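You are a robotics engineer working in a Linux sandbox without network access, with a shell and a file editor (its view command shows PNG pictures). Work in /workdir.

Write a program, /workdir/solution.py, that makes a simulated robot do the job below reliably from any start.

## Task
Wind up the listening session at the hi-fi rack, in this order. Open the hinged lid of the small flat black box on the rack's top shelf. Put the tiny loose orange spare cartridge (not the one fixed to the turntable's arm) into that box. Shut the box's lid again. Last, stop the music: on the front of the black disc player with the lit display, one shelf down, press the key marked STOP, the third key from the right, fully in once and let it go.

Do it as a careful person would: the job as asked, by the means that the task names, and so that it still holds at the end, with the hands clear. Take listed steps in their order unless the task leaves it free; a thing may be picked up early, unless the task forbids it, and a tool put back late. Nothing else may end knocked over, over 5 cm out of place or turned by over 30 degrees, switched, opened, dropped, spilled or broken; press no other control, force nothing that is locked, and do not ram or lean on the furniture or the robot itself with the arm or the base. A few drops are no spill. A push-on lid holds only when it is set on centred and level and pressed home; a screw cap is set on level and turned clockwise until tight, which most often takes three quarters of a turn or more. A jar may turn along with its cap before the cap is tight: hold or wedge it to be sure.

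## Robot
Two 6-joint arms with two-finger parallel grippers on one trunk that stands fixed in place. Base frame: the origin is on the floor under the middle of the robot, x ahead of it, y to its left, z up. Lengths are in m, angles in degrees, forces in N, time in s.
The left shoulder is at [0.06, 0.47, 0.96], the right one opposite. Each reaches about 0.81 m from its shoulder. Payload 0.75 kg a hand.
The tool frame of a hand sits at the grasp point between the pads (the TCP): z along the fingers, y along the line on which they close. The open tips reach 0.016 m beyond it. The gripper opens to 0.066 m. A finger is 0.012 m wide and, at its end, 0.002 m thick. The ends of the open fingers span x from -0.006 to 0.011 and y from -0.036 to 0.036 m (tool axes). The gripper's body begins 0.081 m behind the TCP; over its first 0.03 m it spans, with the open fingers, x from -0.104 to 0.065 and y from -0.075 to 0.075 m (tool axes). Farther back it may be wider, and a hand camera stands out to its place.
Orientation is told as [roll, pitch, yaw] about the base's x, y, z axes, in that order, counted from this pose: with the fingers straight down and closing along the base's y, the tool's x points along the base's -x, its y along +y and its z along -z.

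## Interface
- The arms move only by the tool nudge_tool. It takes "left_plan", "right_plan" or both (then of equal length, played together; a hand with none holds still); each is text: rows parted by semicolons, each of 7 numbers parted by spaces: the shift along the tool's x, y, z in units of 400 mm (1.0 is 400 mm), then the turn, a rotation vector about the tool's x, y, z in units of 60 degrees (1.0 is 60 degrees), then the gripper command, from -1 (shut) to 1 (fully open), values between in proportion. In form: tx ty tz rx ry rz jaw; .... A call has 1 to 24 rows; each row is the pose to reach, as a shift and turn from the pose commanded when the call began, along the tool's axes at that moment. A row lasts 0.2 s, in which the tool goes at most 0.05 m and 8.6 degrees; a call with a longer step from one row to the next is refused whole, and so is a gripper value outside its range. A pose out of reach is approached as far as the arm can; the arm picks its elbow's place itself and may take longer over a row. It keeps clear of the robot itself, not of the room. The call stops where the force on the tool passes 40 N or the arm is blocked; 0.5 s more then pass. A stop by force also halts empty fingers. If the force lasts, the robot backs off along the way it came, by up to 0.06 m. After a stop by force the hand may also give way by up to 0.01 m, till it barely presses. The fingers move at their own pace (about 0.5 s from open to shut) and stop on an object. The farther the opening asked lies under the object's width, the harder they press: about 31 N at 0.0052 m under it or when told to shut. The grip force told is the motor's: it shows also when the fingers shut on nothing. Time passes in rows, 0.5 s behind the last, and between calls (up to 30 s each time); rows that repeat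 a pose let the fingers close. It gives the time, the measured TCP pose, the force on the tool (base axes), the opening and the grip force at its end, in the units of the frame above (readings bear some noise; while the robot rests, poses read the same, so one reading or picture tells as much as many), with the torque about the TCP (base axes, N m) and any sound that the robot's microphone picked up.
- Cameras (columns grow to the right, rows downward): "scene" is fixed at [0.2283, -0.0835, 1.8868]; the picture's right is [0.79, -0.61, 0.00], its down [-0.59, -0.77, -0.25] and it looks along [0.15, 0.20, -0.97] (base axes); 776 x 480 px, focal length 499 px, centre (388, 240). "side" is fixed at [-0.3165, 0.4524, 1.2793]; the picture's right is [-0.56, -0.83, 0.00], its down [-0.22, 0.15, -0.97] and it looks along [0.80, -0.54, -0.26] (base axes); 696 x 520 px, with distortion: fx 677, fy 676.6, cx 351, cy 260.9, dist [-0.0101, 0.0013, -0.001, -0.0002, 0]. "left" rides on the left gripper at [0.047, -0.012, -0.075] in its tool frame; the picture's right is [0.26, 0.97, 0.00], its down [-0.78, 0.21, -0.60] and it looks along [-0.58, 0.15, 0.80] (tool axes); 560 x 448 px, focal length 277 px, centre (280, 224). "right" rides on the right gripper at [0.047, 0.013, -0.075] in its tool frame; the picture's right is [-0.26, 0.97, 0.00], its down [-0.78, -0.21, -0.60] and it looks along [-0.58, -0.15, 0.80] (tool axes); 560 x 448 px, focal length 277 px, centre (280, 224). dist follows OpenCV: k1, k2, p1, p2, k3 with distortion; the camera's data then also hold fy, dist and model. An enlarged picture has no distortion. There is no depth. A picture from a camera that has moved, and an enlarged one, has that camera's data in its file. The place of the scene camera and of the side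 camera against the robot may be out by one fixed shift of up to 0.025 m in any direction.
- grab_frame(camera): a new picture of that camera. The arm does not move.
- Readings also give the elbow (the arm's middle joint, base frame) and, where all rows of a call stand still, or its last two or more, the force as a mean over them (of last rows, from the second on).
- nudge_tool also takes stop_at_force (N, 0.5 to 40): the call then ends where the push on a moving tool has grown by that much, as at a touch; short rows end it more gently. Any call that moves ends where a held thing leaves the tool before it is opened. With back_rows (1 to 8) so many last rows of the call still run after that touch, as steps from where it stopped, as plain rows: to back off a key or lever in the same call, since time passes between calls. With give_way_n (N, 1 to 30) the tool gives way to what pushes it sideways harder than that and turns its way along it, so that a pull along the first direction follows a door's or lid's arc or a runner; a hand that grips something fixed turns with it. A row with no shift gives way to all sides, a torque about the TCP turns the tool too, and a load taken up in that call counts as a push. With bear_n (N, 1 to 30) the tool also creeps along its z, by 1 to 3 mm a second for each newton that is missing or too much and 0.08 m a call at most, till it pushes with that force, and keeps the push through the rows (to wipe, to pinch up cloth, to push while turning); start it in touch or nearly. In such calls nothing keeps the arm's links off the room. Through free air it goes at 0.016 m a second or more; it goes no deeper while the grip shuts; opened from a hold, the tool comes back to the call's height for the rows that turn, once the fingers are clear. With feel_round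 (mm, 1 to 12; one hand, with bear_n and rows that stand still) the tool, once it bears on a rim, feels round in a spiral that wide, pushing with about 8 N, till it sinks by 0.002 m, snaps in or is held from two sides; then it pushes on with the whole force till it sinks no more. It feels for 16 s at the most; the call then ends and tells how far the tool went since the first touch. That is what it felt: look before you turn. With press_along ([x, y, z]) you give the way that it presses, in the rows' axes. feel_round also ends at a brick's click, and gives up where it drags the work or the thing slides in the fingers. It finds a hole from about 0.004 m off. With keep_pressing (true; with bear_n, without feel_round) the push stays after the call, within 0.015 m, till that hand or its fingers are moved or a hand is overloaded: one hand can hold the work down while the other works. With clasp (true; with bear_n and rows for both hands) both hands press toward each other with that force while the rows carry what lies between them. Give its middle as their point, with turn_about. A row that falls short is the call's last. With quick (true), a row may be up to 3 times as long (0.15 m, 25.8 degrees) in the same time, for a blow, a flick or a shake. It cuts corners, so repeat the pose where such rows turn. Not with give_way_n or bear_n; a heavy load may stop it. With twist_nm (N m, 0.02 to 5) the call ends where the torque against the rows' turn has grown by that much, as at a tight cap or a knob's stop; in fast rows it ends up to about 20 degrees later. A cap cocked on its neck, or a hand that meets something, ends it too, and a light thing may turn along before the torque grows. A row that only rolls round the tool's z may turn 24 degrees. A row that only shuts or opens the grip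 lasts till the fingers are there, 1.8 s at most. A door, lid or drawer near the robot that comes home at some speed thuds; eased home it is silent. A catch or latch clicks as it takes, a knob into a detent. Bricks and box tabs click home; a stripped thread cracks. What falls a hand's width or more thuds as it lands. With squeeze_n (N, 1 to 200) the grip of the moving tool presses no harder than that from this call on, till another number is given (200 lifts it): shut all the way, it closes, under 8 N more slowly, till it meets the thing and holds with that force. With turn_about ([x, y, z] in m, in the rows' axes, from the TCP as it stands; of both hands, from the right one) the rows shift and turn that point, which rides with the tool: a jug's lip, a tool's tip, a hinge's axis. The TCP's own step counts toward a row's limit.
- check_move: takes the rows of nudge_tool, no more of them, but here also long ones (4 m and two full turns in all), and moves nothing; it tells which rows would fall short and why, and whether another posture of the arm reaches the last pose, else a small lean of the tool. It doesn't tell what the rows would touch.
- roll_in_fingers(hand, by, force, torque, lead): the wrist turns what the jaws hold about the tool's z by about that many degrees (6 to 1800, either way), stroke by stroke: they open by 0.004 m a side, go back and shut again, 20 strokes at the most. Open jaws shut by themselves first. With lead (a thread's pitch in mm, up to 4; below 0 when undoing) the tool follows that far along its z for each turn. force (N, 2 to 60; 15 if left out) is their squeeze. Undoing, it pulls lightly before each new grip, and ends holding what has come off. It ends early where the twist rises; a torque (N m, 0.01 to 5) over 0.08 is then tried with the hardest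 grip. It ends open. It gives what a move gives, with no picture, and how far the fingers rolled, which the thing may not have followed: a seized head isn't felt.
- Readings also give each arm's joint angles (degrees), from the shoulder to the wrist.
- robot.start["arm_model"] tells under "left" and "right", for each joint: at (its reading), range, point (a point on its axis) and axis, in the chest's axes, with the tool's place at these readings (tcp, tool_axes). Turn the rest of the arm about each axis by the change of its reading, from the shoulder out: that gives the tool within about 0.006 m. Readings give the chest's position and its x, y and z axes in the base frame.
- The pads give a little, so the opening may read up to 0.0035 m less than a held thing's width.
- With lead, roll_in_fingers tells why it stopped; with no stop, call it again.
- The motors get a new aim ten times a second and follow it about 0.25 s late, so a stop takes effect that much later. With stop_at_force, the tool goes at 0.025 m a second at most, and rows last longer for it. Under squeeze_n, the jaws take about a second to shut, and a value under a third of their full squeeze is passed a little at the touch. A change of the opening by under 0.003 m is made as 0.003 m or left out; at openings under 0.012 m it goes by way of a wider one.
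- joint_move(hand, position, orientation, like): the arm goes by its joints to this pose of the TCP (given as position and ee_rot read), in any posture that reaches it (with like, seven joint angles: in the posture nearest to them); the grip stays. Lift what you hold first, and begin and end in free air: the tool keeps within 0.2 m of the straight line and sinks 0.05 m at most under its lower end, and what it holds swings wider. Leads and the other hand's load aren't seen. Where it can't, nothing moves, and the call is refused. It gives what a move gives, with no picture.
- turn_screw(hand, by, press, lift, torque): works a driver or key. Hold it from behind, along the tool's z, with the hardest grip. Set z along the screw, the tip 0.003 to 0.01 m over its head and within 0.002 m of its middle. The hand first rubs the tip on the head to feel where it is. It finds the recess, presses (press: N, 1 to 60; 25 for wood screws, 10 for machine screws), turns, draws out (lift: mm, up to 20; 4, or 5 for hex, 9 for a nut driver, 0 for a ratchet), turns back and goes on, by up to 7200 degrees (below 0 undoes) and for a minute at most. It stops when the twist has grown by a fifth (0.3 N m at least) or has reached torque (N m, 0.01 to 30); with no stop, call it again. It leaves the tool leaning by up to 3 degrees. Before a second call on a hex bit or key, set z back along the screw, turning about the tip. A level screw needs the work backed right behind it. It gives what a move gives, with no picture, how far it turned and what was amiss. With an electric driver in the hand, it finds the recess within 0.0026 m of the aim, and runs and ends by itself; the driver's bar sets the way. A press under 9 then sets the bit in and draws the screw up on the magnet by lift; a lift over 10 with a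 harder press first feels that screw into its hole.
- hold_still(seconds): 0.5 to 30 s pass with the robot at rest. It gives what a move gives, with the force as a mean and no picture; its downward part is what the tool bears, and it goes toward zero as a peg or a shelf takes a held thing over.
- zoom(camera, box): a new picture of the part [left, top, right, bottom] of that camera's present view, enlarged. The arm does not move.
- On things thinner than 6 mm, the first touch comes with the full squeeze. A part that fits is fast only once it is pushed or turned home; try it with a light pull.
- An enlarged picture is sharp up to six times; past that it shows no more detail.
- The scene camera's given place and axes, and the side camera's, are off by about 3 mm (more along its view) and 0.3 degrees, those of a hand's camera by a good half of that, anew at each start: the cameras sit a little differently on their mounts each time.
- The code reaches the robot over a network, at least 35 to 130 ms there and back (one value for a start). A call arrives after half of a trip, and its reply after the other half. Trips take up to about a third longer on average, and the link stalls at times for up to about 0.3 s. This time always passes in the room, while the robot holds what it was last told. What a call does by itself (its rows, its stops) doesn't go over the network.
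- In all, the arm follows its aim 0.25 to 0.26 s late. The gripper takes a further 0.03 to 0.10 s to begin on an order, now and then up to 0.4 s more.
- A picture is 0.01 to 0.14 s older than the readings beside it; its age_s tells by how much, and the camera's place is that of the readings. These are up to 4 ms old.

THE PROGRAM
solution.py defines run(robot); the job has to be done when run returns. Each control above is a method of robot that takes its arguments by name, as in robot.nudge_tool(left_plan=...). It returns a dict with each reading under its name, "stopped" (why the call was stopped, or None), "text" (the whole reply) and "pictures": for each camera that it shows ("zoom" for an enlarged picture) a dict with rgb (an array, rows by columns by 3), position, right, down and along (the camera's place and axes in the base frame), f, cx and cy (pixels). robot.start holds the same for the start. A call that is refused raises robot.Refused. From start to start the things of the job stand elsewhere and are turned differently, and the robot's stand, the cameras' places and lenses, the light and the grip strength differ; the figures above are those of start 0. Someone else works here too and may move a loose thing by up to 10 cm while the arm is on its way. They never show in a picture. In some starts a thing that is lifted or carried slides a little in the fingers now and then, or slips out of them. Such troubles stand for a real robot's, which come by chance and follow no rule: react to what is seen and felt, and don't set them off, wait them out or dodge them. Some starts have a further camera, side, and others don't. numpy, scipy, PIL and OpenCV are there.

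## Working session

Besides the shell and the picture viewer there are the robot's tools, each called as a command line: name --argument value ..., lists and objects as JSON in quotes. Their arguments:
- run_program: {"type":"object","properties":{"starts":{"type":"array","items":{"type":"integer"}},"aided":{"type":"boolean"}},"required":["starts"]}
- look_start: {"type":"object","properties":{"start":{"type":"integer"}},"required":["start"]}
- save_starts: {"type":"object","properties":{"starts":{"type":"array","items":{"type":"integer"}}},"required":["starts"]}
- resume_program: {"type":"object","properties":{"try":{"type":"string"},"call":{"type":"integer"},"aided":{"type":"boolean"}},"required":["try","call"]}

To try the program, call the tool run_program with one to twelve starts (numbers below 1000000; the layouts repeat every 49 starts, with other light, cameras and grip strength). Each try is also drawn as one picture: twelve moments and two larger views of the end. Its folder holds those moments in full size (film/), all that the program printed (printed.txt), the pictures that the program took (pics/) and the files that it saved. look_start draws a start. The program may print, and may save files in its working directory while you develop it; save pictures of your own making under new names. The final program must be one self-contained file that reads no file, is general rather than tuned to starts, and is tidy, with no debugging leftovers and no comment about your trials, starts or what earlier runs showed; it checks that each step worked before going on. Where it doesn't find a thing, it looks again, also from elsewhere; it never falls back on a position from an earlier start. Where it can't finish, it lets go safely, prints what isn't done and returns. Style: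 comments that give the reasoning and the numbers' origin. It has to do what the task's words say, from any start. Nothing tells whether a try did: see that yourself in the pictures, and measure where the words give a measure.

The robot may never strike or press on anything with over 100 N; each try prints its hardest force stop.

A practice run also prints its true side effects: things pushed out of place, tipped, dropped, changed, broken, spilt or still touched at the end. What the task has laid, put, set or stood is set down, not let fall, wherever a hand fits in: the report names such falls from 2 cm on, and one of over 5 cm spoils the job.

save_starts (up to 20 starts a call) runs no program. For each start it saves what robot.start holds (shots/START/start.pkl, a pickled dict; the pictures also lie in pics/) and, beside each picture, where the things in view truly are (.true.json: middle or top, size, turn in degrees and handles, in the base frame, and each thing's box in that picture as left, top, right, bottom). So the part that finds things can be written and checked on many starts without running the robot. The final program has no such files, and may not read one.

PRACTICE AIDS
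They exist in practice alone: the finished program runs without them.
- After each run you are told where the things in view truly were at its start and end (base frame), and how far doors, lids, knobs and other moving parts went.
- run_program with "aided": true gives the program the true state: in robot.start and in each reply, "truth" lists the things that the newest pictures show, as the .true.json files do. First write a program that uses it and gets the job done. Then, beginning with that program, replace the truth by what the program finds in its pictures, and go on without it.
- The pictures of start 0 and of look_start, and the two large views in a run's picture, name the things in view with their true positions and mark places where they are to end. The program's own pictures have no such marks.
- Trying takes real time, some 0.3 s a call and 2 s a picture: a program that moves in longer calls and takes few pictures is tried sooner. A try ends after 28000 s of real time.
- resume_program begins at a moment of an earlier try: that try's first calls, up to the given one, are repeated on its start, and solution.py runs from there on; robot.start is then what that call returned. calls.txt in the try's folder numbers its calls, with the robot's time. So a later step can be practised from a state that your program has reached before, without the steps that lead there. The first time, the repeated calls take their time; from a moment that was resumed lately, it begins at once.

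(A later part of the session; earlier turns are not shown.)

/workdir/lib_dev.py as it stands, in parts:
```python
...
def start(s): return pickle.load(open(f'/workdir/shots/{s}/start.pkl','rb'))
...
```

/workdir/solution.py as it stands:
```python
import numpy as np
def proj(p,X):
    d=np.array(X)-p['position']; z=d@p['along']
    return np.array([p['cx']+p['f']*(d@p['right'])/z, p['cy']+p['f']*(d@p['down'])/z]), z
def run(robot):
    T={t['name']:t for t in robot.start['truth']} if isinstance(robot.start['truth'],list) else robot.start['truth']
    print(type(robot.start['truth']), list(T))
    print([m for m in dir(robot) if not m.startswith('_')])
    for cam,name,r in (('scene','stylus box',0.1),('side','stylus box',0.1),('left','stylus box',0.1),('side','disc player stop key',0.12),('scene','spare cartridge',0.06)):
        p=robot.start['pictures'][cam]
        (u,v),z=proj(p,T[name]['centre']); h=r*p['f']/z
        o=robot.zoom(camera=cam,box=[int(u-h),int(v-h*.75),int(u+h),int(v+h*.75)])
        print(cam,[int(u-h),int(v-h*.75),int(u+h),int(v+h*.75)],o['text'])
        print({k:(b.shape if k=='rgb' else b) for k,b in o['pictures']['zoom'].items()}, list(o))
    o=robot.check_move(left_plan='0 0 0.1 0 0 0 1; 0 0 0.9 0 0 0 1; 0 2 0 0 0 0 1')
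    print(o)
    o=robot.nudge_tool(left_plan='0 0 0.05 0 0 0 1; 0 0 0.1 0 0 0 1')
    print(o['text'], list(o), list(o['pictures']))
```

View /workdir/pics/m.png

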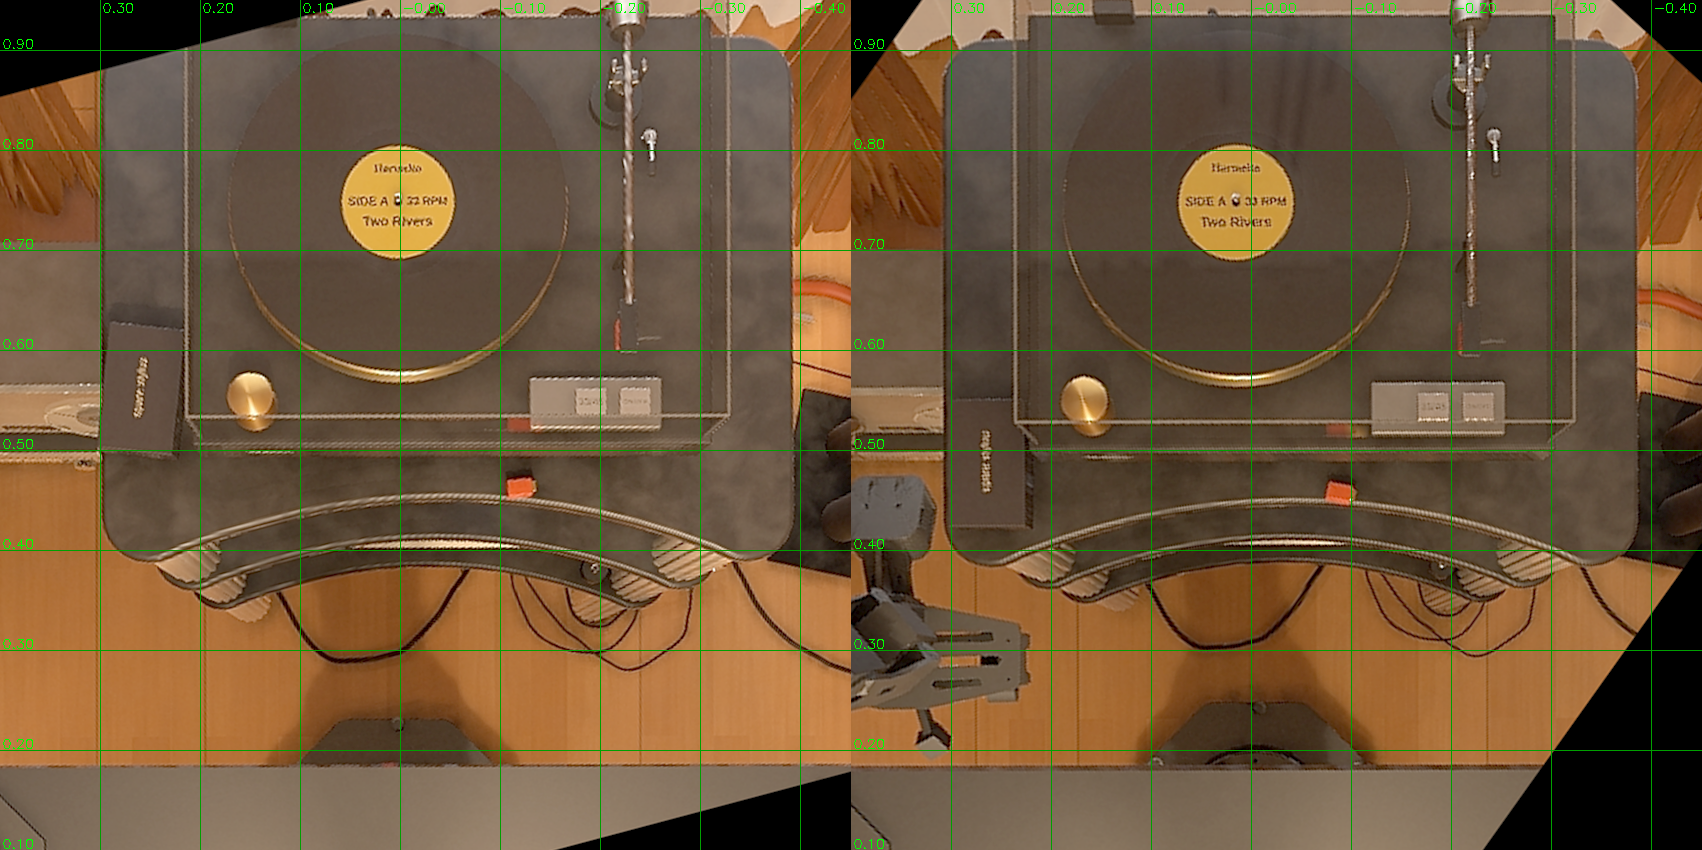

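```bash
mkdir -p /workdir/dev; cd /workdir; cat > dev/base0.py <<'EOF'
import numpy as np, cv2, pickle
from scipy.spatial.transform import Rotation as Rot
np.set_printoptions(precision=4,suppress=True,linewidth=160)
R_DOWN=np.diag([-1.,1.,-1.])
def rot_of(rpy): return Rot.from_euler('xyz',rpy,degrees=True).as_matrix()@R_DOWN
def rpy_of(R): return Rot.from_matrix(R@R_DOWN).as_euler('xyz',degrees=True)
def rv(R): return Rot.from_matrix(R).as_rotvec()
def Rv(v): return Rot.from_rotvec(v).as_matrix()
def aim(head,dip,roll=0):
    """fingers along heading (deg about z from +x), dipped below level; roll 0: camera under/behind"""
    return Rv([0,0,np.radians(head)])@Rv([0,np.radians(dip-90),0])@R_DOWN@Rv([0,0,np.radians(roll)])
LOG=[]
class Arm:
    def __init__(s,robot,side):
        s.robot=robot; s.side=side; s.read(robot.start); s.cp,s.cR=s.p.copy(),s.R.copy(); s.jaw=1.
    def read(s,o):
        k=s.side+'_'
        s.o=o; s.p=np.array(o[k+'position']); s.R=rot_of(o[k+'ee_rot']); s.q=np.array(o[k+'joint angles']); s.f=np.array(o[k+'ft_force']); s.gap=o[k+'finger_gap']
    def path(s,pts,step=0.03,turn=8.,jaw=None,hold=0,**kw):
        if jaw is not None: s.jaw=jaw
        rows=[]; p0,R0=s.cp,s.cR
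        for p,R in pts:
            p=np.array(p,float); R=R0 if R is None else R
            w=rv(R0.T@R); n=int(max(1,np.ceil(np.linalg.norm(p-p0)/step),np.ceil(np.degrees(np.linalg.norm(w))/turn)))
            rows+=[(p0+(p-p0)*i/n,R0@Rv(w*i/n)) for i in range(1,n+1)]
            p0,R0=p,R
        rows+=[rows[-1]]*hold
        for i in range(0,len(rows),24):
            ch=rows[i:i+24]
            txt='; '.join(' '.join('%.5f'%v for v in np.r_[s.cR.T@(p-s.cp)/0.4,np.degrees(rv(s.cR.T@R))/60,s.jaw]) for p,R in ch)
            o=s.robot.nudge_tool(**{s.side+'_plan':txt},**kw); s.read(o); s.cp,s.cR=ch[-1]
            LOG.append((s.side,s.cp.copy(),s.cR.copy(),{k:v for k,v in o.items() if k not in('pictures',)}))
            if o['stopped']:
                print('STOP',o['stopped']); s.cp,s.cR=s.p.copy(),s.R.copy(); return o['stopped']
    def go(s,p,R=None,**kw): return s.path([(p,R)],**kw)
    def show(s,tag=''):
        print(tag,'p',s.p,'err mm',((s.p-s.cp)*1000).round(1),'rot',np.degrees(rv(s.R@s.cR.T)).round(1),'f',s.f,'q',s.q,'gap',s.gap)
def tr(o,name):
    for t in o.get('truth',[]):
        if t['name']==name: return t
def state(o):
    b=tr(o,'stylus box'); l=tr(o,'stylus box lid')
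    return 'box %s yaw %s tilt %s lid %s'%(b and b['centre'],b and b['yaw'],b and b['tilt'],l and l['now'])
def proj(p,X):
    d=np.atleast_2d(np.array(X,float))-p['position']; z=d@p['along']
    return np.stack([p['cx']+p['f']*(d@p['right'])/z, p['cy']+p['f']*(d@p['down'])/z],-1)
def zoom_at(robot,cam,X,r,p=None):
    p=p or robot.start['pictures'][cam]
    u,v=proj(p,X)[0]; h=r*p['f']/((np.array(X)-p['position'])@p['along']); H,W=p['rgb'].shape[:2]; k=H/W
    return robot.zoom(camera=cam,box=[int(max(0,u-h)),int(max(0,v-h*k)),int(min(W,u+h)),int(min(H,v+h*k))])
EOF
cat > dev/mont.py <<'EOF'
import sys,cv2,glob,numpy as np
# usage: mont.py cols width files...
n=int(sys.argv[1]); w=int(sys.argv[2]); fs=sys.argv[3:]
ims=[]
for f in fs:
    i=cv2.imread(f); h=int(w*0.76); k=min(w/i.shape[1],h/i.shape[0])
    i=cv2.resize(i,None,fx=k,fy=k,interpolation=cv2.INTER_AREA if k<1 else cv2.INTER_CUBIC)
    if 'film' not in f and 'dbg' not in f: i=(255*(i/255.)**0.65).astype(np.uint8)
    c=np.zeros((h,w,3),np.uint8); c[:i.shape[0],:i.shape[1]]=i[:h,:w]
    cv2.putText(c,f.split('/')[-1][:-4],(3,14),0,.5,(0,255,0)); ims.append(c)
while len(ims)%n: ims.append(ims[0]*0)
cv2.imwrite('/workdir/pics/m.png',np.vstack([np.hstack(ims[i:i+n]) for i in range(0,len(ims),n)]))
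EOF
cat > dev/e1.py <<'EOF'
def run(robot):
    L=Arm(robot,'left'); l=tr(robot.start,'stylus box lid'); h=np.array(l['handles'][0])
    R=aim(0,45)
    L.go(h+[-0.06,0,0.06],R,jaw=-1,hold=2); L.show('above')
    robot.grab_frame(camera='left')
    L.go(h+[-0.03,0,0.002],R,hold=2); L.show('front')
    robot.grab_frame(camera='left'); zoom_at(robot,'side',h,0.1)
    for dx in (-0.015,-0.008,-0.002):
        L.go(h+[dx,0,0.002],R,step=0.004,hold=2); L.show('in'); print(state(L.o))
    robot.grab_frame(camera='left'); zoom_at(robot,'side',h,0.1)
    for dz in (0.01,0.02,0.03,0.04):
        L.go(h+[-0.002+dz*0.3,0,dz],R,step=0.004,hold=2); L.show('up'); print(state(L.o))
    robot.grab_frame(camera='left'); zoom_at(robot,'side',h,0.1)
    pickle.dump(LOG,open('log.pkl','wb'))
EOF
cat dev/base0.py dev/e1.py > solution.py
```

```text
(no output)
```

run_program --starts '[0]' --aided true

```text
start 0: the program ran to its end; ended at 15 s after 16 calls; force stops 0; side effects: none; picture: runs/004_start0/film.png
truly, at the start (base frame, m): stylus box lid middle [0.475, 0.267, 0.916], turned to -0.0 degrees (shut 0.0, open 105.0); spare cartridge middle [0.453, -0.126, 0.893], turned -163.0 degrees; stylus box middle [0.476, 0.267, 0.899], turned -90.0 degrees; disc player stop key middle [0.498, -0.158, 0.701], slid to -0.0 (shut 0.0, open 0.002); brass weight middle [0.515, 0.136, 0.986], turned -90.0 degrees; black turntable start key middle [0.515, -0.211, 0.98], slid to -0.0 (shut 0.0, open 0.002); black turntable speed key middle [0.515, -0.171, 0.98], slid to -0.0 (shut 0.0, open 0.002); fir cone middle [0.551, -0.778, 0.967], turned -96.0 degrees
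truly, at the end (base frame, m): stylus box lid middle [0.554, 0.248, 0.916], turned to -0.0 degrees (shut 0.0, open 105.0); spare cartridge middle [0.453, -0.126, 0.893], turned -163.0 degrees; stylus box middle [0.555, 0.248, 0.899], turned -91.0 degrees; disc player stop key middle [0.498, -0.158, 0.701], slid to -0.0 (shut 0.0, open 0.002); brass weight middle [0.515, 0.136, 0.986], turned -90.0 degrees; fir cone middle [0.54, 0.035, 0.791], turned -86.0 degrees; disc player power key middle [0.498, 0.135, 0.675], slid to -0.0 (shut 0.0, open 0.002); disc tray middle [0.591, 0.075, 0.726], slid to 0.0 (shut 0.0, open 0.15); black turntable platter middle [0.69, 0.004, 0.981], turned to -0.0 degrees (shut 0.0, open 360.0); record middle [0.69, 0.004, 0.995], turned -90.0 degrees; black turntable start key middle [0.515, -0.211, 0.98], slid to -0.0 (shut 0.0, open 0.002); fir cone middle [0.595, -0.038, 0.79], turned -93.0 degrees; disc player open key middle [0.498, -0.03, 0.701], slid to -0.0 (shut 0.0, open 0.002); black turntable middle [0.677, -0.046, 0.952], turned -90.0 degrees; black turntable speed key middle [0.515, -0.171, 0.98], slid to -0.0 (shut 0.0, open 0.002); turntable lid middle [0.671, -0.046, 1.028], turned to -0.0 degrees (shut 0.0, open 75.0)
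truly, parts that move: stylus box lid turns from 0 (shut) to 105 (open) degrees: -0 at the start, -0 to -0 on the way, -0 at the end; disc player stop key slides from 0 (shut) to 2 (open) mm: -0 at the start, -0 to -0 on the way, -0 at the end; black turntable start key slides from 0 (shut) to 2 (open) mm: -0 at the start, -0 to -0 on the way, -0 at the end; black turntable speed key slides from 0 (shut) to 2 (open) mm: -0 at the start, -0 to -0 on the way, -0 at the end; disc player power key slides from 0 (shut) to 2 (open) mm: -0 at the start, -0 to -0 on the way, -0 at the end; disc tray slides from 0 (shut) to 150 (open) mm: 0 at the start, 0 to 0 on the way, 0 at the end; black turntable platter turns from 0 (shut) to 360 (open) degrees: -0 at the start, -0 to -0 on the way, -0 at the end; disc player open key slides from 0 (shut) to 2 (open) mm: -0 at the start, -0 to -0 on the way, -0 at the end
above p [0.3566 0.2681 0.9822] err mm [2.6 1.1 6.2] rot [-0.7 -0.5  0.3] f [-0.1 -0.7  6.6] q [ 52.5 -13.2   0.  131.8 -54.1  43.9  87.8] gap 0.0
front p [0.3854 0.2646 0.9232] err mm [ 1.4 -2.4  5.2] rot [-0.6 -0.6 -0. ] f [ 0.  -2.3  7. ] q [ 48.1  -2.    0.  133.5 -68.8  34.3 103. ] gap 0.0
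in p [0.3977 0.2675 0.9199] err mm [-1.3  0.5  1.9] rot [-0.3 -0.1  0. ] f [-9.3  7.5  0.1] q [ 45.8  -0.4   0.  132.1 -68.7  32.9 101.2] gap 0.0
box [0.555, 0.248, 0.899] yaw -91.0 tilt 0 lid -0.0
in p [0.4047 0.2682 0.9189] err mm [-1.3  1.2  0.9] rot [-0.2 -0.1  0.1] f [-9.4  6.4  1. ] q [ 44.7   0.5   0.  131.1 -68.7  32.3 100.4] gap 0.0
box [0.555, 0.248, 0.899] yaw -91.0 tilt 0 lid -0.0
in p [0.4104 0.2679 0.9191] err mm [-1.6  0.9  1.1] rot [-0.3 -0.1  0.1] f [-9.5  7.2  1.5] q [ 44.    1.1   0.  130.3 -68.7  31.7  99.8] gap 0.0
box [0.555, 0.248, 0.899] yaw -91.0 tilt 0 lid -0.0
up p [0.4121 0.268  0.9206] err mm [-2.9  1.  -5.4] rot [ 0.2  0.6 -0.1] f [-3.3  3.4 -5.7] q [ 43.6   1.1   0.  129.5 -66.1  31.8  96.4] gap 0.0
box [0.555, 0.248, 0.899] yaw -91.0 tilt 0 lid -0.0
up p [0.4144 0.2676 0.9249] err mm [ -3.6   0.6 -11.1] rot [ 0.8  1.3 -0.1] f [ 0.5 -1.2 -9.5] q [ 43.3   1.    0.  128.2 -62.8  32.6  92.3] gap 0.0
box [0.555, 0.248, 0.899] yaw -91.0 tilt 0 lid -0.0
up p [0.4186 0.2675 0.9343] err mm [ -2.4   0.5 -11.7] rot [ 0.7  1.2 -0.2] f [  0.8  -0.3 -10.2] q [ 42.8   0.3   0.  126.8 -60.2  33.1  88.7] gap 0.0
box [0.555, 0.248, 0.899] yaw -91.0 tilt 0 lid -0.0
up p [0.4211 0.2676 0.9448] err mm [ -2.9   0.6 -11.2] rot [ 0.8  1.2 -0.1] f [ -0.1  -0.6 -10. ] q [ 42.4  -0.7   0.  125.5 -57.2  34.2  84.9] gap 0.0
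box [0.555, 0.248, 0.899] yaw -91.0 tilt 0 lid -0.0
```

```bash
cd /workdir; ls runs/004_start0 runs/004_start0/pics; python3 dev/mont.py 4 480 $(ls runs/004_start0/pics/*.png | grep -v 000_) runs/004_start0/film/03*
```

```text
runs/004_start0:
calls.txt
film
film.png
log.pkl
pics
printed.txt
solution.py

runs/004_start0/pics:
000_left.json
000_left.png
000_right.json
000_right.png
000_scene.json
000_scene.png
000_side.json
000_side.png
002_left.json
002_left.png
004_left.json
004_left.png
005_zoom.json
005_zoom.png
010_left.json
010_left.png
011_zoom.json
011_zoom.png
017_left.json
017_left.png
018_zoom.json
018_zoom.png
```

View /workdir/pics/m.png

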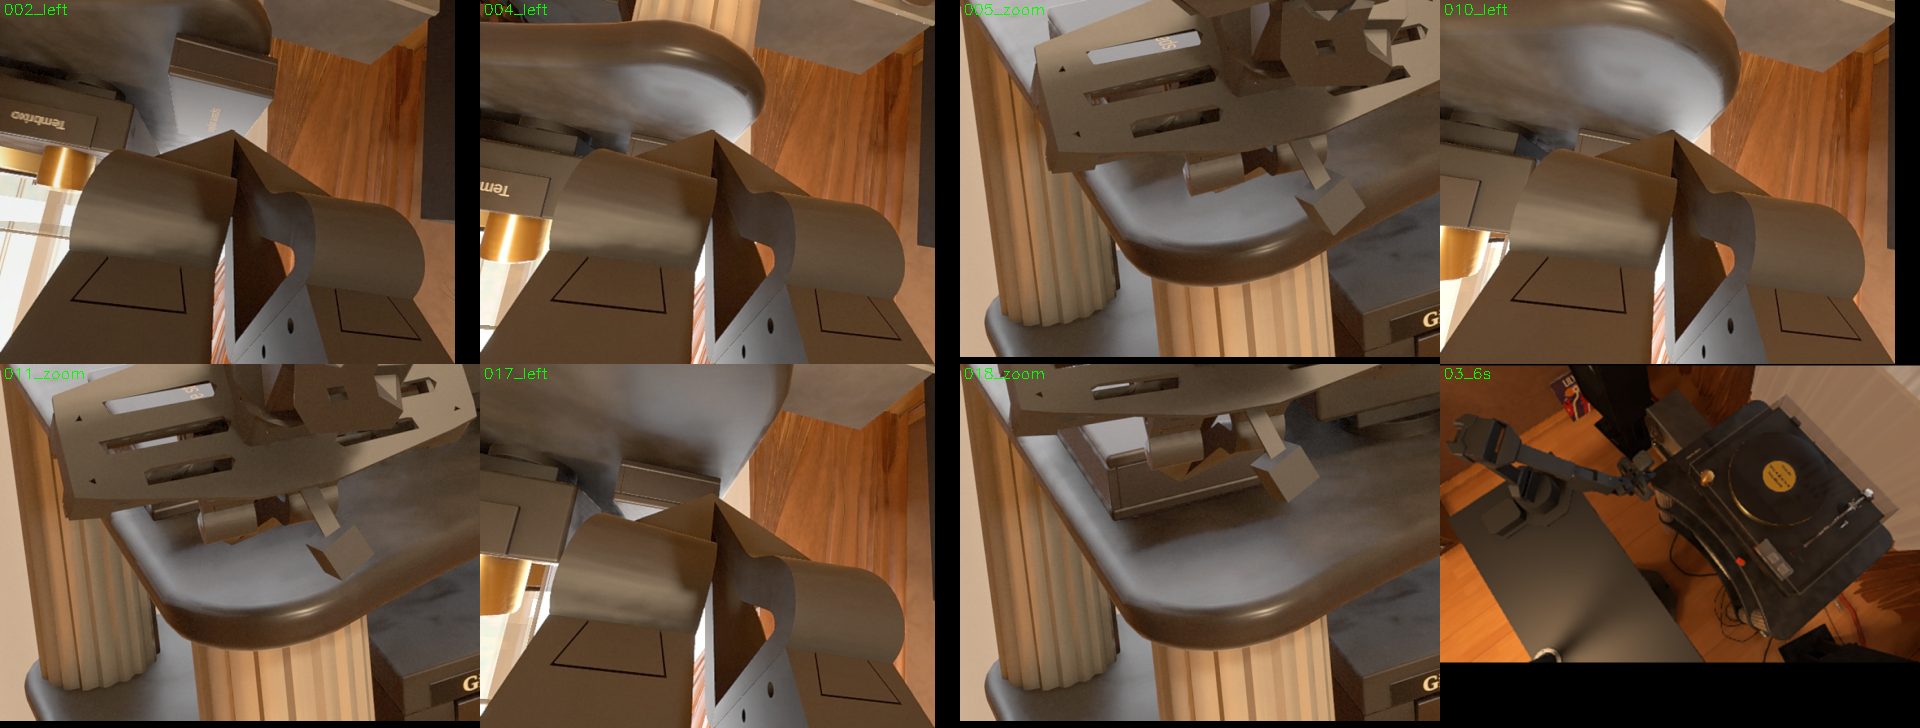

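```bash
cd /workdir; cat >> dev/base0.py <<'EOF'
J=[0,1,3,4,5,6]
class Kin:
    def __init__(s,st,side):
        m=st['arm_model'][side]
        s.at=np.radians(m['at'])[J]; s.rng=np.radians(m['range'])[J]; s.pt=np.array(m['point'])[J]+st['chest position']
        s.ax=np.array(m['axis'])[J]; s.ax/=np.linalg.norm(s.ax,axis=1)[:,None]
        s.tcp=np.array(m['tcp'])+st['chest position']; U,_,V=np.linalg.svd(np.array(m['tool_axes']).T); s.R0=U@V
    def fk(s,q,full=False):
        R=np.eye(3); t=np.zeros(3); P=[];A=[]
        for i in range(6):
            P.append(R@s.pt[i]+t); A.append(R@s.ax[i])
            Ri=Rv(s.ax[i]*(q[i]-s.at[i])); t=t+R@(s.pt[i]-Ri@s.pt[i]); R=R@Ri
        p=R@s.tcp+t
        if full:
            P=np.array(P);A=np.array(A); return p,R@s.R0,np.vstack([np.cross(A,p-P).T,A.T]),P
        return p,R@s.R0
    def ik(s,p,R,q):
        q=np.array(q,float)
        for _ in range(60):
            p1,R1,Jm,_=s.fk(q,True); e=np.r_[p-p1,rv(R@R1.T)]
            if np.abs(e).max()<1e-6: break
            d=Jm.T@np.linalg.solve(Jm@Jm.T+1e-6*np.eye(6),e); q=q+d*min(1,0.3/np.abs(d).max())
        return q
EOF
cat > dev/an1.py <<'EOF'
import sys; sys.path.insert(0,'/workdir'); sys.path.insert(0,'/workdir/dev')
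from base0 import *; from lib_dev import start
st=start(int(sys.argv[1].split('start')[1])); K={s:Kin(st,s) for s in('left','right')}
for side,cp,cR,o in pickle.load(open(sys.argv[1]+'/log.pkl','rb')):
    q=np.radians(o[side+'_joint angles'])[J]; p,R=K[side].fk(q)
    qm=K[side].ik(np.array(o[side+'_position']),rot_of(o[side+'_ee_rot']),q); qc=K[side].ik(cp,cR,q)
    Jm=K[side].fk(q,True)[2]
    print('fk err',((p-o[side+'_position'])*1000).round(1),'q',np.degrees(q).round(1),'cmd-meas',np.degrees(qc-qm).round(2),'tau',(Jm.T@np.r_[o[side+'_ft_force'],o[side+'_ft_torque']]).round(2))
EOF
python3 dev/an1.py runs/004_start0
```

```text
fk err [-0.3  0.  -0.3] q [ 52.5 -13.2 131.8 -54.1  43.9  87.8] cmd-meas [ 0.53  0.69  0.42 -0.24  0.04  0.47] tau [-0.06 -2.02 -2.25 -0.53  0.15  0.07]
fk err [ 0.1 -0.3  0.1] q [ 48.1  -2.  133.5 -68.8  34.3 103. ] cmd-meas [-0.12  0.46  0.38  0.05 -0.06 -0.09] tau [ 0.48 -2.55 -2.72 -0.52  0.06  0.07]
fk err [0.  0.1 0. ] q [ 45.8  -0.4 132.1 -68.7  32.9 101.2] cmd-meas [-0.06  0.55 -0.27 -0.17  0.02  0.03] tau [-0.69  0.49  4.06  0.77  1.35 -0.06]
fk err [0.4 0.1 0.4] q [ 44.7   0.5 131.1 -68.7  32.3 100.4] cmd-meas [-0.    0.44 -0.4   0.15  0.05 -0.32] tau [-0.57  0.15  3.56  0.77  1.38  0.04]
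fk err [-0.  -0.4  0.4] q [ 44.    1.1 130.3 -68.7  31.7  99.8] cmd-meas [-0.07  0.48 -0.4   0.1   0.02 -0.38] tau [-0.87 -0.01  3.62  0.73  1.58  0.04]
fk err [-0.2 -0.3  0.2] q [ 43.6   1.1 129.5 -66.1  31.8  96.4] cmd-meas [-0.09 -0.3  -0.6   0.16  0.28 -0.42] tau [-0.29  2.26  3.3   0.68  0.19 -0.  ]
fk err [-0.1 -0.  -0. ] q [ 43.3   1.  128.2 -62.8  32.6  92.3] cmd-meas [-0.2  -1.11 -0.54 -0.16  0.19 -0.15] tau [ 0.57  3.55  2.58  0.6  -0.64 -0.04]
fk err [ 0.1 -0.7  0.3] q [ 42.8   0.3 126.8 -60.2  33.1  88.7] cmd-meas [-0.04 -1.24 -0.55  0.2   0.46 -0.39] tau [ 0.18  3.89  3.02  0.65 -0.36 -0.03]
fk err [0.3 0.1 0.5] q [ 42.4  -0.7 125.5 -57.2  34.2  84.9] cmd-meas [-0.14 -1.08 -0.6   0.05  0.24 -0.28] tau [ 0.51  3.89  3.23  0.69 -0.32 -0.1 ]
```

```bash
cd /workdir; cat >> dev/base0.py <<'EOF'
class CArm(Arm):
    """joint friction compensated"""
    def __init__(s,robot,side):
        Arm.__init__(s,robot,side); s.K=Kin(robot.start,side)
        s.mid=np.radians([0,-0.3,-0.08,0,0,0]); s.band=np.radians([0.1,0.8,0.48,0.12,0.15,0.3])
    def qm(s): return s.K.ik(s.p,s.R,np.radians(s.q)[J])
    def cpath(s,pts,step=0.03,turn=7.,hold=2,**kw):
        q=s.qm(); e=s.K.ik(s.cp,s.cR,q)-q; p0,R0=s.p,s.R; out=[]
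        for p,R in pts:
            p=np.array(p,float); R=R0 if R is None else R
            w=rv(R0.T@R); n=int(max(1,np.ceil(np.linalg.norm(p-p0)/step),np.ceil(np.degrees(np.linalg.norm(w))/turn)))
            for i in range(1,n+1):
                q1=s.K.ik(p0+(p-p0)*i/n,R0@Rv(w*i/n),q); d=q1-q; q=q1
                k=np.clip(np.abs(d)/np.radians(0.08),0,1)
                e=e+(s.mid+s.band*np.sign(d)-e)*k
                out.append(s.K.fk(q+e))
            p0,R0=p,R
        s.tp,s.tR=p0,R0
        return s.path(out,step=0.049,turn=8.5,hold=hold,**kw)
    def cgo(s,p,R=None,**kw): return s.cpath([(p,R)],**kw)
    def cshow(s,tag=''):
        print(tag,'p',s.p,'err',((s.p-s.tp)*1000).round(1),np.degrees(rv(s.R@s.tR.T)).round(1),'f',s.f,'q',s.q[J],state(s.o))
EOF
cat > dev/e2.py <<'EOF'
def run(robot):
    L=CArm(robot,'left'); 
    def H(): 
        o=robot.grab_frame(camera='left'); return np.array(tr(o,'stylus box lid')['handles'][0])
    h=np.array(tr(robot.start,'stylus box lid')['handles'][0])
    R=aim(-10,30,-90)
    print(R)
    tip=np.array([0.0025,0.034*np.sign(-R[2,1]),0.016])
    def at(X): return X-R@tip
    L.cgo(at(h+[-0.05,0,0.08]),R,jaw=1); L.cshow('above')
    L.cgo(at(h+[-0.02,0,0.02]),R); L.cshow('front')
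    h=H()
    L.cgo(at(h+[-0.02,0,0.02]),R); L.cshow('front')
    h=H()
    L.cgo(at(h+[-0.015,0,-0.013]),R); L.cshow('front')
    H(); zoom_at(robot,'side',h,0.1)
    for dx in (-0.005,0.0,0.003,0.006):
        L.cgo(at(h+[dx,0,-0.013]),R,step=0.004); L.cshow('in')
    H(); zoom_at(robot,'side',h,0.1)
    for dz in (-0.005,0,0.005,0.01,0.02,0.03):
        L.cgo(at(h+[0.008+max(0,dz)*0.5,0,dz]),R,step=0.004); L.cshow('up')
    H(); zoom_at(robot,'side',h,0.1)
    pickle.dump(LOG,open('log.pkl','wb'))
EOF
cat dev/base0.py dev/e2.py > solution.py
```

```text
(no output)
```

run_program --starts '[4]' --aided true

```text
start 4: the program ran to its end; ended at 50 s after 22 calls; force stops 0; side effects: none; picture: runs/005_start4/film.png
truly, at the start (base frame, m): stylus box lid middle [0.479, 0.195, 0.916], turned to -0.0 degrees (shut 0.0, open 105.0); spare cartridge middle [0.452, -0.159, 0.893], turned -14.0 degrees; stylus box middle [0.48, 0.195, 0.899], turned -90.0 degrees; disc player stop key middle [0.498, -0.208, 0.701], slid to -0.0 (shut 0.0, open 0.002); brass weight middle [0.515, 0.086, 0.986], turned -90.0 degrees; black turntable speed key middle [0.515, -0.221, 0.98], slid to -0.0 (shut 0.0, open 0.002); black turntable start key middle [0.515, -0.261, 0.98], slid to -0.0 (shut 0.0, open 0.002); turntable lid middle [0.671, -0.096, 1.028], turned to -0.0 degrees (shut 0.0, open 75.0); record middle [0.69, -0.046, 0.995], turned -90.0 degrees; black turntable platter middle [0.69, -0.046, 0.981], turned to -0.0 degrees (shut 0.0, open 360.0)
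truly, at the end (base frame, m): stylus box lid middle [0.479, 0.195, 0.916], turned to -0.0 degrees (shut 0.0, open 105.0); spare cartridge middle [0.452, -0.159, 0.893], turned -14.0 degrees; stylus box middle [0.48, 0.195, 0.899], turned -90.0 degrees; disc player stop key middle [0.498, -0.208, 0.701], slid to -0.0 (shut 0.0, open 0.002); brass weight middle [0.515, 0.086, 0.986], turned -90.0 degrees; black turntable speed key middle [0.515, -0.221, 0.98], slid to -0.0 (shut 0.0, open 0.002); black turntable start key middle [0.515, -0.261, 0.98], slid to -0.0 (shut 0.0, open 0.002); record middle [0.69, -0.046, 0.995], turned -90.0 degrees; black turntable platter middle [0.69, -0.046, 0.981], turned to -0.0 degrees (shut 0.0, open 360.0); turntable lid middle [0.671, -0.096, 1.028], turned to -0.0 degrees (shut 0.0, open 75.0); disc tray middle [0.591, 0.025, 0.726], slid to 0.0 (shut 0.0, open 0.15); black turntable middle [0.677, -0.096, 0.952], turned -90.0 degrees; disc player open key middle [0.498, -0.08, 0.701], slid to -0.0 (shut 0.0, open 0.002)
truly, parts that move: stylus box lid turns from 0 (shut) to 105 (open) degrees: -0 at the start, -0 to -0 on the way, -0 at the end; disc player stop key slides from 0 (shut) to 2 (open) mm: -0 at the start, -0 to -0 on the way, -0 at the end; black turntable speed key slides from 0 (shut) to 2 (open) mm: -0 at the start, -0 to -0 on the way, -0 at the end; black turntable start key slides from 0 (shut) to 2 (open) mm: -0 at the start, -0 to -0 on the way, -0 at the end; turntable lid turns from 0 (shut) to 75 (open) degrees: -0 at the start, -0 to -0 on the way, -0 at the end; black turntable platter turns from 0 (shut) to 360 (open) degrees: -0 at the start, -0 to -0 on the way, -0 at the end; disc player power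 key slides from 0 (shut) to 2 (open) mm: -0 at the start, -0 to -0 on the way, -0 at the end; disc tray slides from 0 (shut) to 150 (open) mm: 0 at the start, 0 to 0 on the way, 0 at the end
0.3657 0.1977 1.041 ] err [-5.8  0.8  7.6] [ 2.4  2.9 -4.1] f [1.9 0.9 4.5] q [ 58.6 -11.6 124.2 -64.7  41.3 175. ] box [0.48, 0.195, 0.899] yaw -90.0 tilt 0 lid -0.0
front p [0.3773 0.1984 1.012 ] err [-24.2   1.5  38.6] [ 4.   4.7 -6. ] f [-2.5 -0.8  6. ] q [ 55.4  -8.4 125.8 -66.5  35.9 175.2] box [0.48, 0.195, 0.899] yaw -90.0 tilt 0 lid -0.0
front p [0.3789 0.1991 1.0119] err [-22.6   2.2  38.5] [ 4.5  4.6 -5.8] f [-1.2 -0.7  6.6] q [ 55.4  -8.2 125.5 -66.5  36.2 174.9] box [0.48, 0.195, 0.899] yaw -90.0 tilt 0 lid -0.0
front p [0.3782 0.2002 0.9975] err [-28.3   3.3  57.1] [ 5.3  5.8 -7.4] f [-1.5 -2.9  6.1] q [ 54.5  -7.4 127.  -66.9  33.8 174.5] box [0.48, 0.195, 0.899] yaw -90.0 tilt 0 lid -0.0
in p [0.3919 0.1956 0.9997] err [-24.6  -1.3  59.3] [ 4.4  5.2 -7.2] f [-0.4 -1.   6.5] q [ 52.7  -5.6 125.  -68.1  32.  175.2] box [0.48, 0.195, 0.899] yaw -90.0 tilt 0 lid -0.0
in p [0.3938 0.2005 0.9934] err [-27.7   3.6  53. ] [ 5.2  5.7 -7.3] f [-0.3  0.5  2.9] q [ 51.9  -5.3 125.7 -68.2  31.4 174.7] box [0.48, 0.195, 0.899] yaw -90.0 tilt 0 lid -0.0
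in p [0.3991 0.197  0.9958] err [-25.4   0.1  55.4] [ 4.8  5.6 -7.2] f [-2.4  2.1  2.5] q [ 51.5  -4.6 124.3 -67.7  31.2 174. ] box [0.48, 0.195, 0.899] yaw -90.0 tilt 0 lid -0.0
in p [0.4006 0.2003 0.9933] err [-26.9   3.4  52.9] [ 5.   5.8 -7. ] f [-1.1 -0.6  7.3] q [ 51.   -4.5 124.7 -67.9  30.9 174.1] box [0.48, 0.195, 0.899] yaw -90.0 tilt 0 lid -0.0
up p [0.4046 0.1969 1.0021] err [-24.9  -0.   53.7] [ 4.9  5.7 -7.2] f [-3.1  1.7  3. ] q [ 50.7  -4.6 122.9 -65.2  31.  170.6] box [0.48, 0.195, 0.899] yaw -90.0 tilt 0 lid -0.0
up p [0.4044 0.1999 1.0049] err [-25.1   3.   51.5] [ 5.5  5.7 -7. ] f [ 0.6 -0.7  6.2] q [ 50.6  -5.1 122.9 -64.5  31.8 169.5] box [0.48, 0.195, 0.899] yaw -90.0 tilt 0 lid -0.0
up p [0.4059 0.1973 1.0098] err [-26.1   0.4  51.4] [ 5.1  5.8 -7.2] f [0.7 1.7 5.9] q [ 50.6  -5.1 121.8 -62.7  31.9 167.5] box [0.48, 0.195, 0.899] yaw -90.0 tilt 0 lid -0.0
up p [0.4096 0.198  1.015 ] err [-24.9   1.1  51.6] [ 5.4  6.  -6.9] f [ 0.1 -1.1  5.8] q [ 50.1  -5.1 120.5 -60.4  32.5 164.8] box [0.48, 0.195, 0.899] yaw -90.0 tilt 0 lid -0.0
up p [0.4144 0.1951 1.023 ] err [-25.1  -1.8  49.6] [ 5.5  6.  -7. ] f [-1.7  0.   5.6] q [ 49.6  -4.8 118.6 -58.   32.9 161.5] box [0.48, 0.195, 0.899] yaw -90.0 tilt 0 lid -0.0
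up p [0.4204 0.1934 1.0343] err [-24.1  -3.5  50.9] [ 5.3  6.1 -7.3] f [-0.6 -1.8  6.7] q [ 48.8  -4.8 116.2 -54.2  33.4 156.7] box [0.48, 0.195, 0.899] yaw -90.0 tilt 0 lid -0.0
```

```bash
cd /workdir; sed -i 's/R=aim(-10,30,-90)/R=aim(-15,30,90)/' dev/e2.py; python3 - <<'EOF'
s=open('/workdir/dev/base0.py').read()
s=s.replace("k=np.clip(np.abs(d)","assert (q>s.K.rng[:,0]).all() and (q<s.K.rng[:,1]).all(), np.degrees(q)\n                k=np.clip(np.abs(d)")
open('/workdir/dev/base0.py','w').write(s)
EOF
cat dev/base0.py dev/e2.py > solution.py
```

```text
(no output)
```

run_program --starts '[4]' --aided true

```text
start 4: the program ran to its end; ended at 23 s after 22 calls; force stops 0; side effects: none; picture: runs/006_start4/film.png
truly, at the start (base frame, m): stylus box lid middle [0.479, 0.195, 0.916], turned to -0.0 degrees (shut 0.0, open 105.0); spare cartridge middle [0.452, -0.159, 0.893], turned -14.0 degrees; stylus box middle [0.48, 0.195, 0.899], turned -90.0 degrees; disc player stop key middle [0.498, -0.208, 0.701], slid to -0.0 (shut 0.0, open 0.002); brass weight middle [0.515, 0.086, 0.986], turned -90.0 degrees; black turntable speed key middle [0.515, -0.221, 0.98], slid to -0.0 (shut 0.0, open 0.002); black turntable start key middle [0.515, -0.261, 0.98], slid to -0.0 (shut 0.0, open 0.002); turntable lid middle [0.671, -0.096, 1.028], turned to -0.0 degrees (shut 0.0, open 75.0); record middle [0.69, -0.046, 0.995], turned -90.0 degrees; black turntable platter middle [0.69, -0.046, 0.981], turned to -0.0 degrees (shut 0.0, open 360.0)
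truly, at the end (base frame, m): stylus box lid middle [0.499, 0.195, 0.916], turned to -0.0 degrees (shut 0.0, open 105.0); spare cartridge middle [0.452, -0.159, 0.893], turned -14.0 degrees; stylus box middle [0.5, 0.195, 0.899], turned -97.0 degrees; disc player stop key middle [0.498, -0.208, 0.701], slid to -0.0 (shut 0.0, open 0.002); brass weight middle [0.515, 0.086, 0.986], turned -90.0 degrees; black turntable speed key middle [0.515, -0.221, 0.98], slid to -0.0 (shut 0.0, open 0.002); black turntable start key middle [0.515, -0.261, 0.98], slid to -0.0 (shut 0.0, open 0.002); disc tray middle [0.591, 0.025, 0.726], slid to 0.0 (shut 0.0, open 0.15); black turntable platter middle [0.69, -0.046, 0.981], turned to -0.0 degrees (shut 0.0, open 360.0); record middle [0.69, -0.046, 0.995], turned -90.0 degrees; turntable lid middle [0.671, -0.096, 1.028], turned to -0.0 degrees (shut 0.0, open 75.0); black turntable middle [0.677, -0.096, 0.952], turned -90.0 degrees; disc player open key middle [0.498, -0.08, 0.701], slid to -0.0 (shut 0.0, open 0.002); disc player play key middle [0.498, -0.13, 0.701], slid to -0.0 (shut 0.0, open 0.002); fir cone middle [0.55, -0.19, 0.789], turned -88.0 degrees
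truly, parts that move: stylus box lid turns from 0 (shut) to 105 (open) degrees: -0 at the start, -0 to -0 on the way, -0 at the end; disc player stop key slides from 0 (shut) to 2 (open) mm: -0 at the start, -0 to -0 on the way, -0 at the end; black turntable speed key slides from 0 (shut) to 2 (open) mm: -0 at the start, -0 to -0 on the way, -0 at the end; black turntable start key slides from 0 (shut) to 2 (open) mm: -0 at the start, -0 to -0 on the way, -0 at the end; turntable lid turns from 0 (shut) to 75 (open) degrees: -0 at the start, -0 to -0 on the way, -0 at the end; black turntable platter turns from 0 (shut) to 360 (open) degrees: -0 at the start, -0 to -0 on the way, -0 at the end; disc player power key slides from 0 (shut) to 2 (open) mm: -0 at the start, -0 to -0 on the way, -0 at the end; disc tray slides from 0 (shut) to 150 (open) mm: 0 at the start, 0 to 0 on the way, 0 at the end
rr [-0.9 -0.3 -0.3] [-0.1  0.   0.2] f [  3.7 -11.4  -2.6] q [ 58.8 -10.3 126.6 -74.1  38.7   5.6] box [0.48, 0.195, 0.899] yaw -90.0 tilt 0 lid -0.0
front p [0.3988 0.1906 0.9753] err [-1.6 -1.2  1.9] [-0.2  0.1  0.3] f [-1.3 -1.7  5. ] q [ 53.8  -0.8 128.9 -92.1  33.1  24.9] box [0.48, 0.195, 0.899] yaw -90.0 tilt 0 lid -0.0
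front p [0.3987 0.1908 0.9749] err [-1.7 -1.   1.5] [-0.2  0.1  0.3] f [-3.1 -1.   4.8] q [ 53.8  -0.8 129.  -92.1  33.1  24.9] box [0.48, 0.195, 0.899] yaw -90.0 tilt 0 lid -0.0
front p [0.4059 0.1909 0.9432] err [ 0.5 -0.9  2.8] [-0.2  0.3  0.2] f [-1.1 -1.2  6.7] q [  52.7    4.3  130.4 -103.3   32.9   37.2] box [0.48, 0.195, 0.899] yaw -90.0 tilt 0 lid -0.0
in p [0.4151 0.1906 0.9415] err [-0.3 -1.2  1.1] [-0.3  0.1  0.2] f [-8.5  6.1  2.3] q [  51.3    5.5  129.4 -105.    32.1   38. ] box [0.486, 0.195, 0.899] yaw -92.0 tilt 0 lid -0.0
in p [0.4198 0.1914 0.9419] err [-0.6 -0.4  1.5] [-0.5  0.1  0.3] f [-10.2   7.5   3.4] q [  50.5    5.8  128.8 -105.3   31.5   37.9] box [0.491, 0.195, 0.899] yaw -93.0 tilt 0 lid -0.0
in p [0.4229 0.19   0.9429] err [-0.5 -1.8  2.5] [-0.4  0.   0.2] f [-9.7  7.7  1.3] q [  50.2    6.1  128.1 -105.4   31.2   37.6] box [0.494, 0.195, 0.899] yaw -94.0 tilt 0 lid -0.0
in p [0.4258 0.1907 0.9419] err [-0.6 -1.1  1.5] [-0.3  0.1  0.2] f [-9.8  7.1  4. ] q [  49.8    6.4  127.9 -105.7   30.9   37.6] box [0.496, 0.195, 0.899] yaw -95.0 tilt 0 lid -0.0
up p [0.4271 0.1907 0.9473] err [-1.3 -1.1 -1.1] [-0.   0.2  0.2] f [ -1.2  -1.3 -10.4] q [  49.5    5.8  127.2 -103.5   30.4   34.7] box [0.497, 0.195, 0.899] yaw -95.0 tilt 0 lid 0.0
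up p [0.4279 0.1915 0.9532] err [-0.5 -0.3 -0.2] [-0.1  0.1  0.1] f [-0.8 -2.9 -9.4] q [  49.3    4.9  127.  -102.1   30.    32.9] box [0.5, 0.195, 0.899] yaw -97.0 tilt 0 lid -0.0
up p [0.4306 0.1918 0.9586] err [-0.3  0.   0.2] [-0.1  0.   0.1] f [-0.2 -3.9 -9.4] q [  48.9    4.5  126.3 -100.5   29.5   30.8] box [0.5, 0.195, 0.899] yaw -97.0 tilt 0 lid -0.0
up p [0.4337 0.1914 0.9635] err [ 0.3 -0.4  0.1] [-0.1  0.1  0.2] f [-1.4 -1.9 -9.3] q [ 48.6   4.2 125.4 -98.7  29.1  28.5] box [0.5, 0.195, 0.899] yaw -97.0 tilt 0 lid -0.0
up p [0.438  0.1918 0.9732] err [-0.4  0.  -0.2] [-0.   0.2  0.1] f [-0.1 -1.7 -8.9] q [ 47.9   3.3 124.1 -95.1  28.3  23.9] box [0.5, 0.195, 0.899] yaw -97.0 tilt 0 lid -0.0
up p [0.4432 0.1906 0.9833] err [-0.2 -1.2 -0.1] [-0.1  0.2  0.2] f [-0.6 -2.8 -7.9] q [ 47.4   2.8 122.4 -91.2  27.7  19.3] box [0.5, 0.195, 0.899] yaw -97.0 tilt 0 lid -0.0
```

```bash
cd /workdir; python3 dev/mont.py 3 620 $(ls runs/006_start4/pics/*.png | grep -v 000_ | tail -6)
```

```text
(no output)
```

View /workdir/pics/m.png

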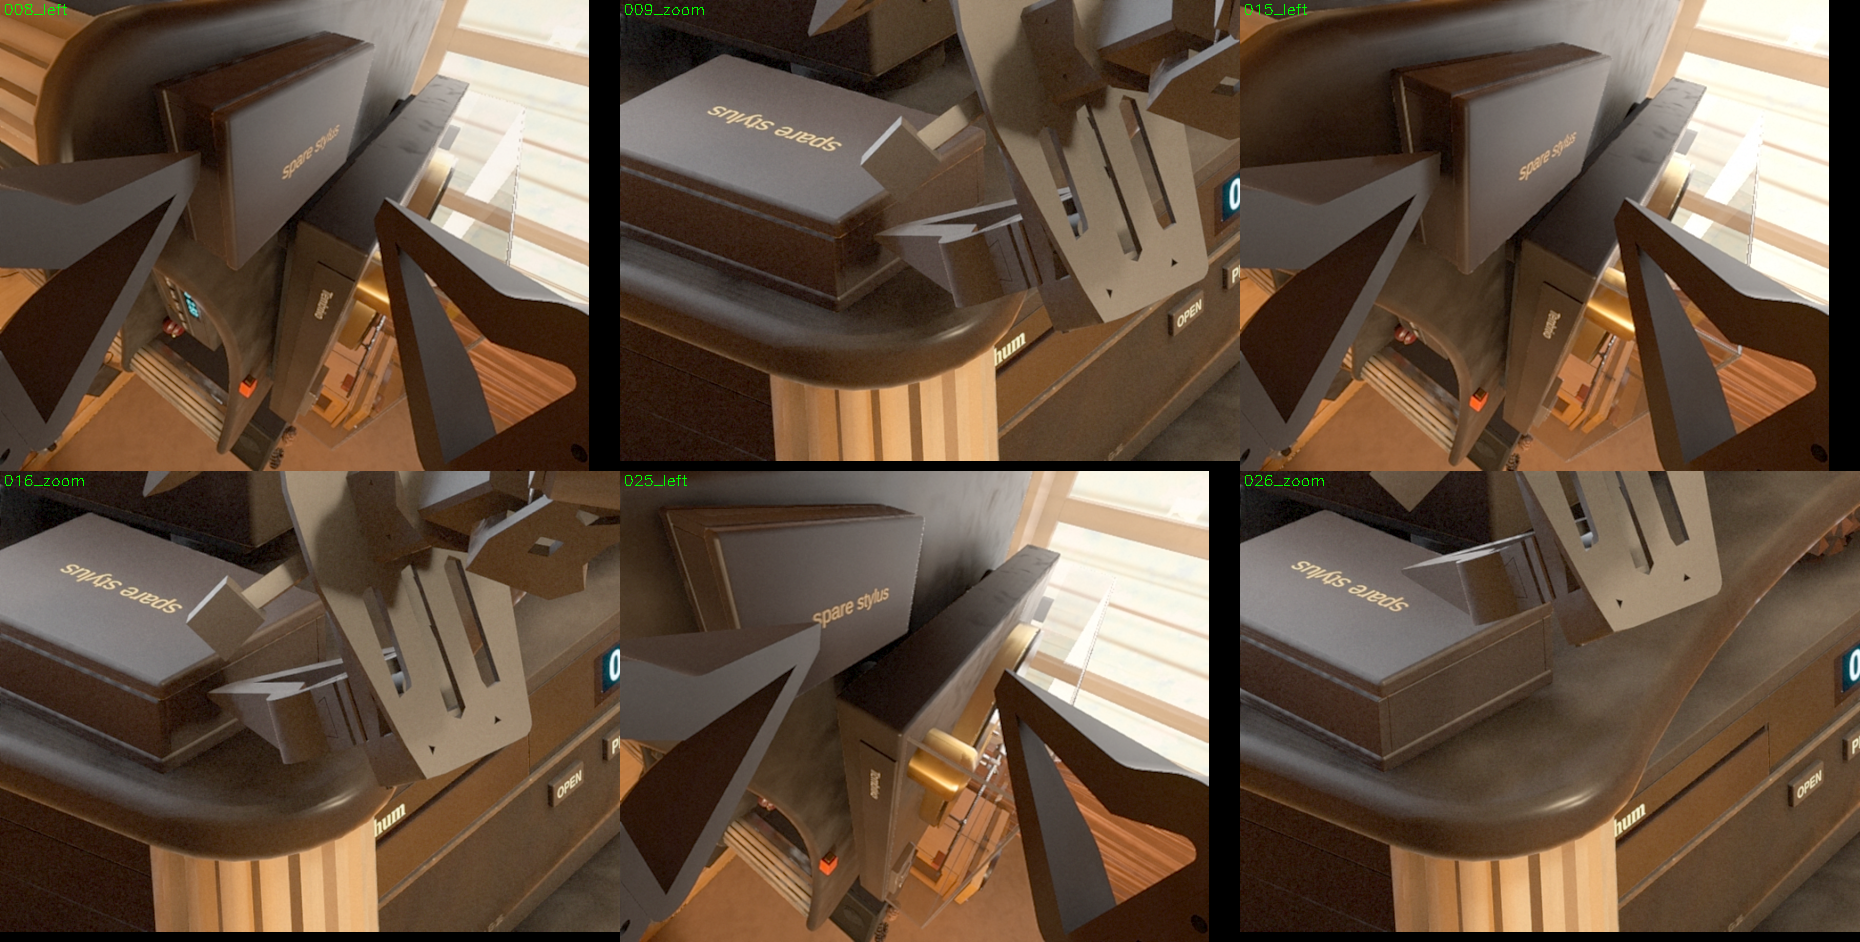

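```bash
cd /workdir; cat > dev/e3.py <<'EOF'
def run(robot):
    L=CArm(robot,'left'); 
    def H(): 
        o=robot.grab_frame(camera='left'); return np.array(tr(o,'stylus box lid')['handles'][0])
    h=np.array(tr(robot.start,'stylus box lid')['handles'][0])
    R=aim(-20,3,90)
    tip=np.array([0.0025,0.034*np.sign(-R[2,1]),0.016])
    def at(X): return X-R@tip
    L.cgo(at(h+[-0.05,0,0.08]),R,jaw=1); 
    L.cgo(at(h+[-0.03,0,-0.008]),R); L.cshow('front')
    h=H(); zoom_at(robot,'side',h,0.06)
    b0=tr(L.o,'stylus box')['centre']
    for dx in np.arange(-0.025,0.02,0.003):
        L.cgo(at(h+[dx,0,-0.012]),R,step=0.004,hold=1)
        if abs(tr(L.o,'stylus box')['centre'][0]-b0[0])>0.0015: break
    print('touch',dx); H(); zoom_at(robot,'side',h,0.06)
    for dz in np.arange(-0.010,0.016,0.002):
        L.cgo(at(h+[dx+(dz+0.012)*0.3,0,dz]),R,step=0.004,hold=1); print('%.3f'%dz,L.p,state(L.o))
        if abs(dz-0.002)<1e-4: H(); zoom_at(robot,'side',h,0.06)
    H(); zoom_at(robot,'side',h,0.06)
    pickle.dump(LOG,open('log.pkl','wb'))
EOF
cat dev/base0.py dev/e3.py > solution.py
```

```text
(no output)
```

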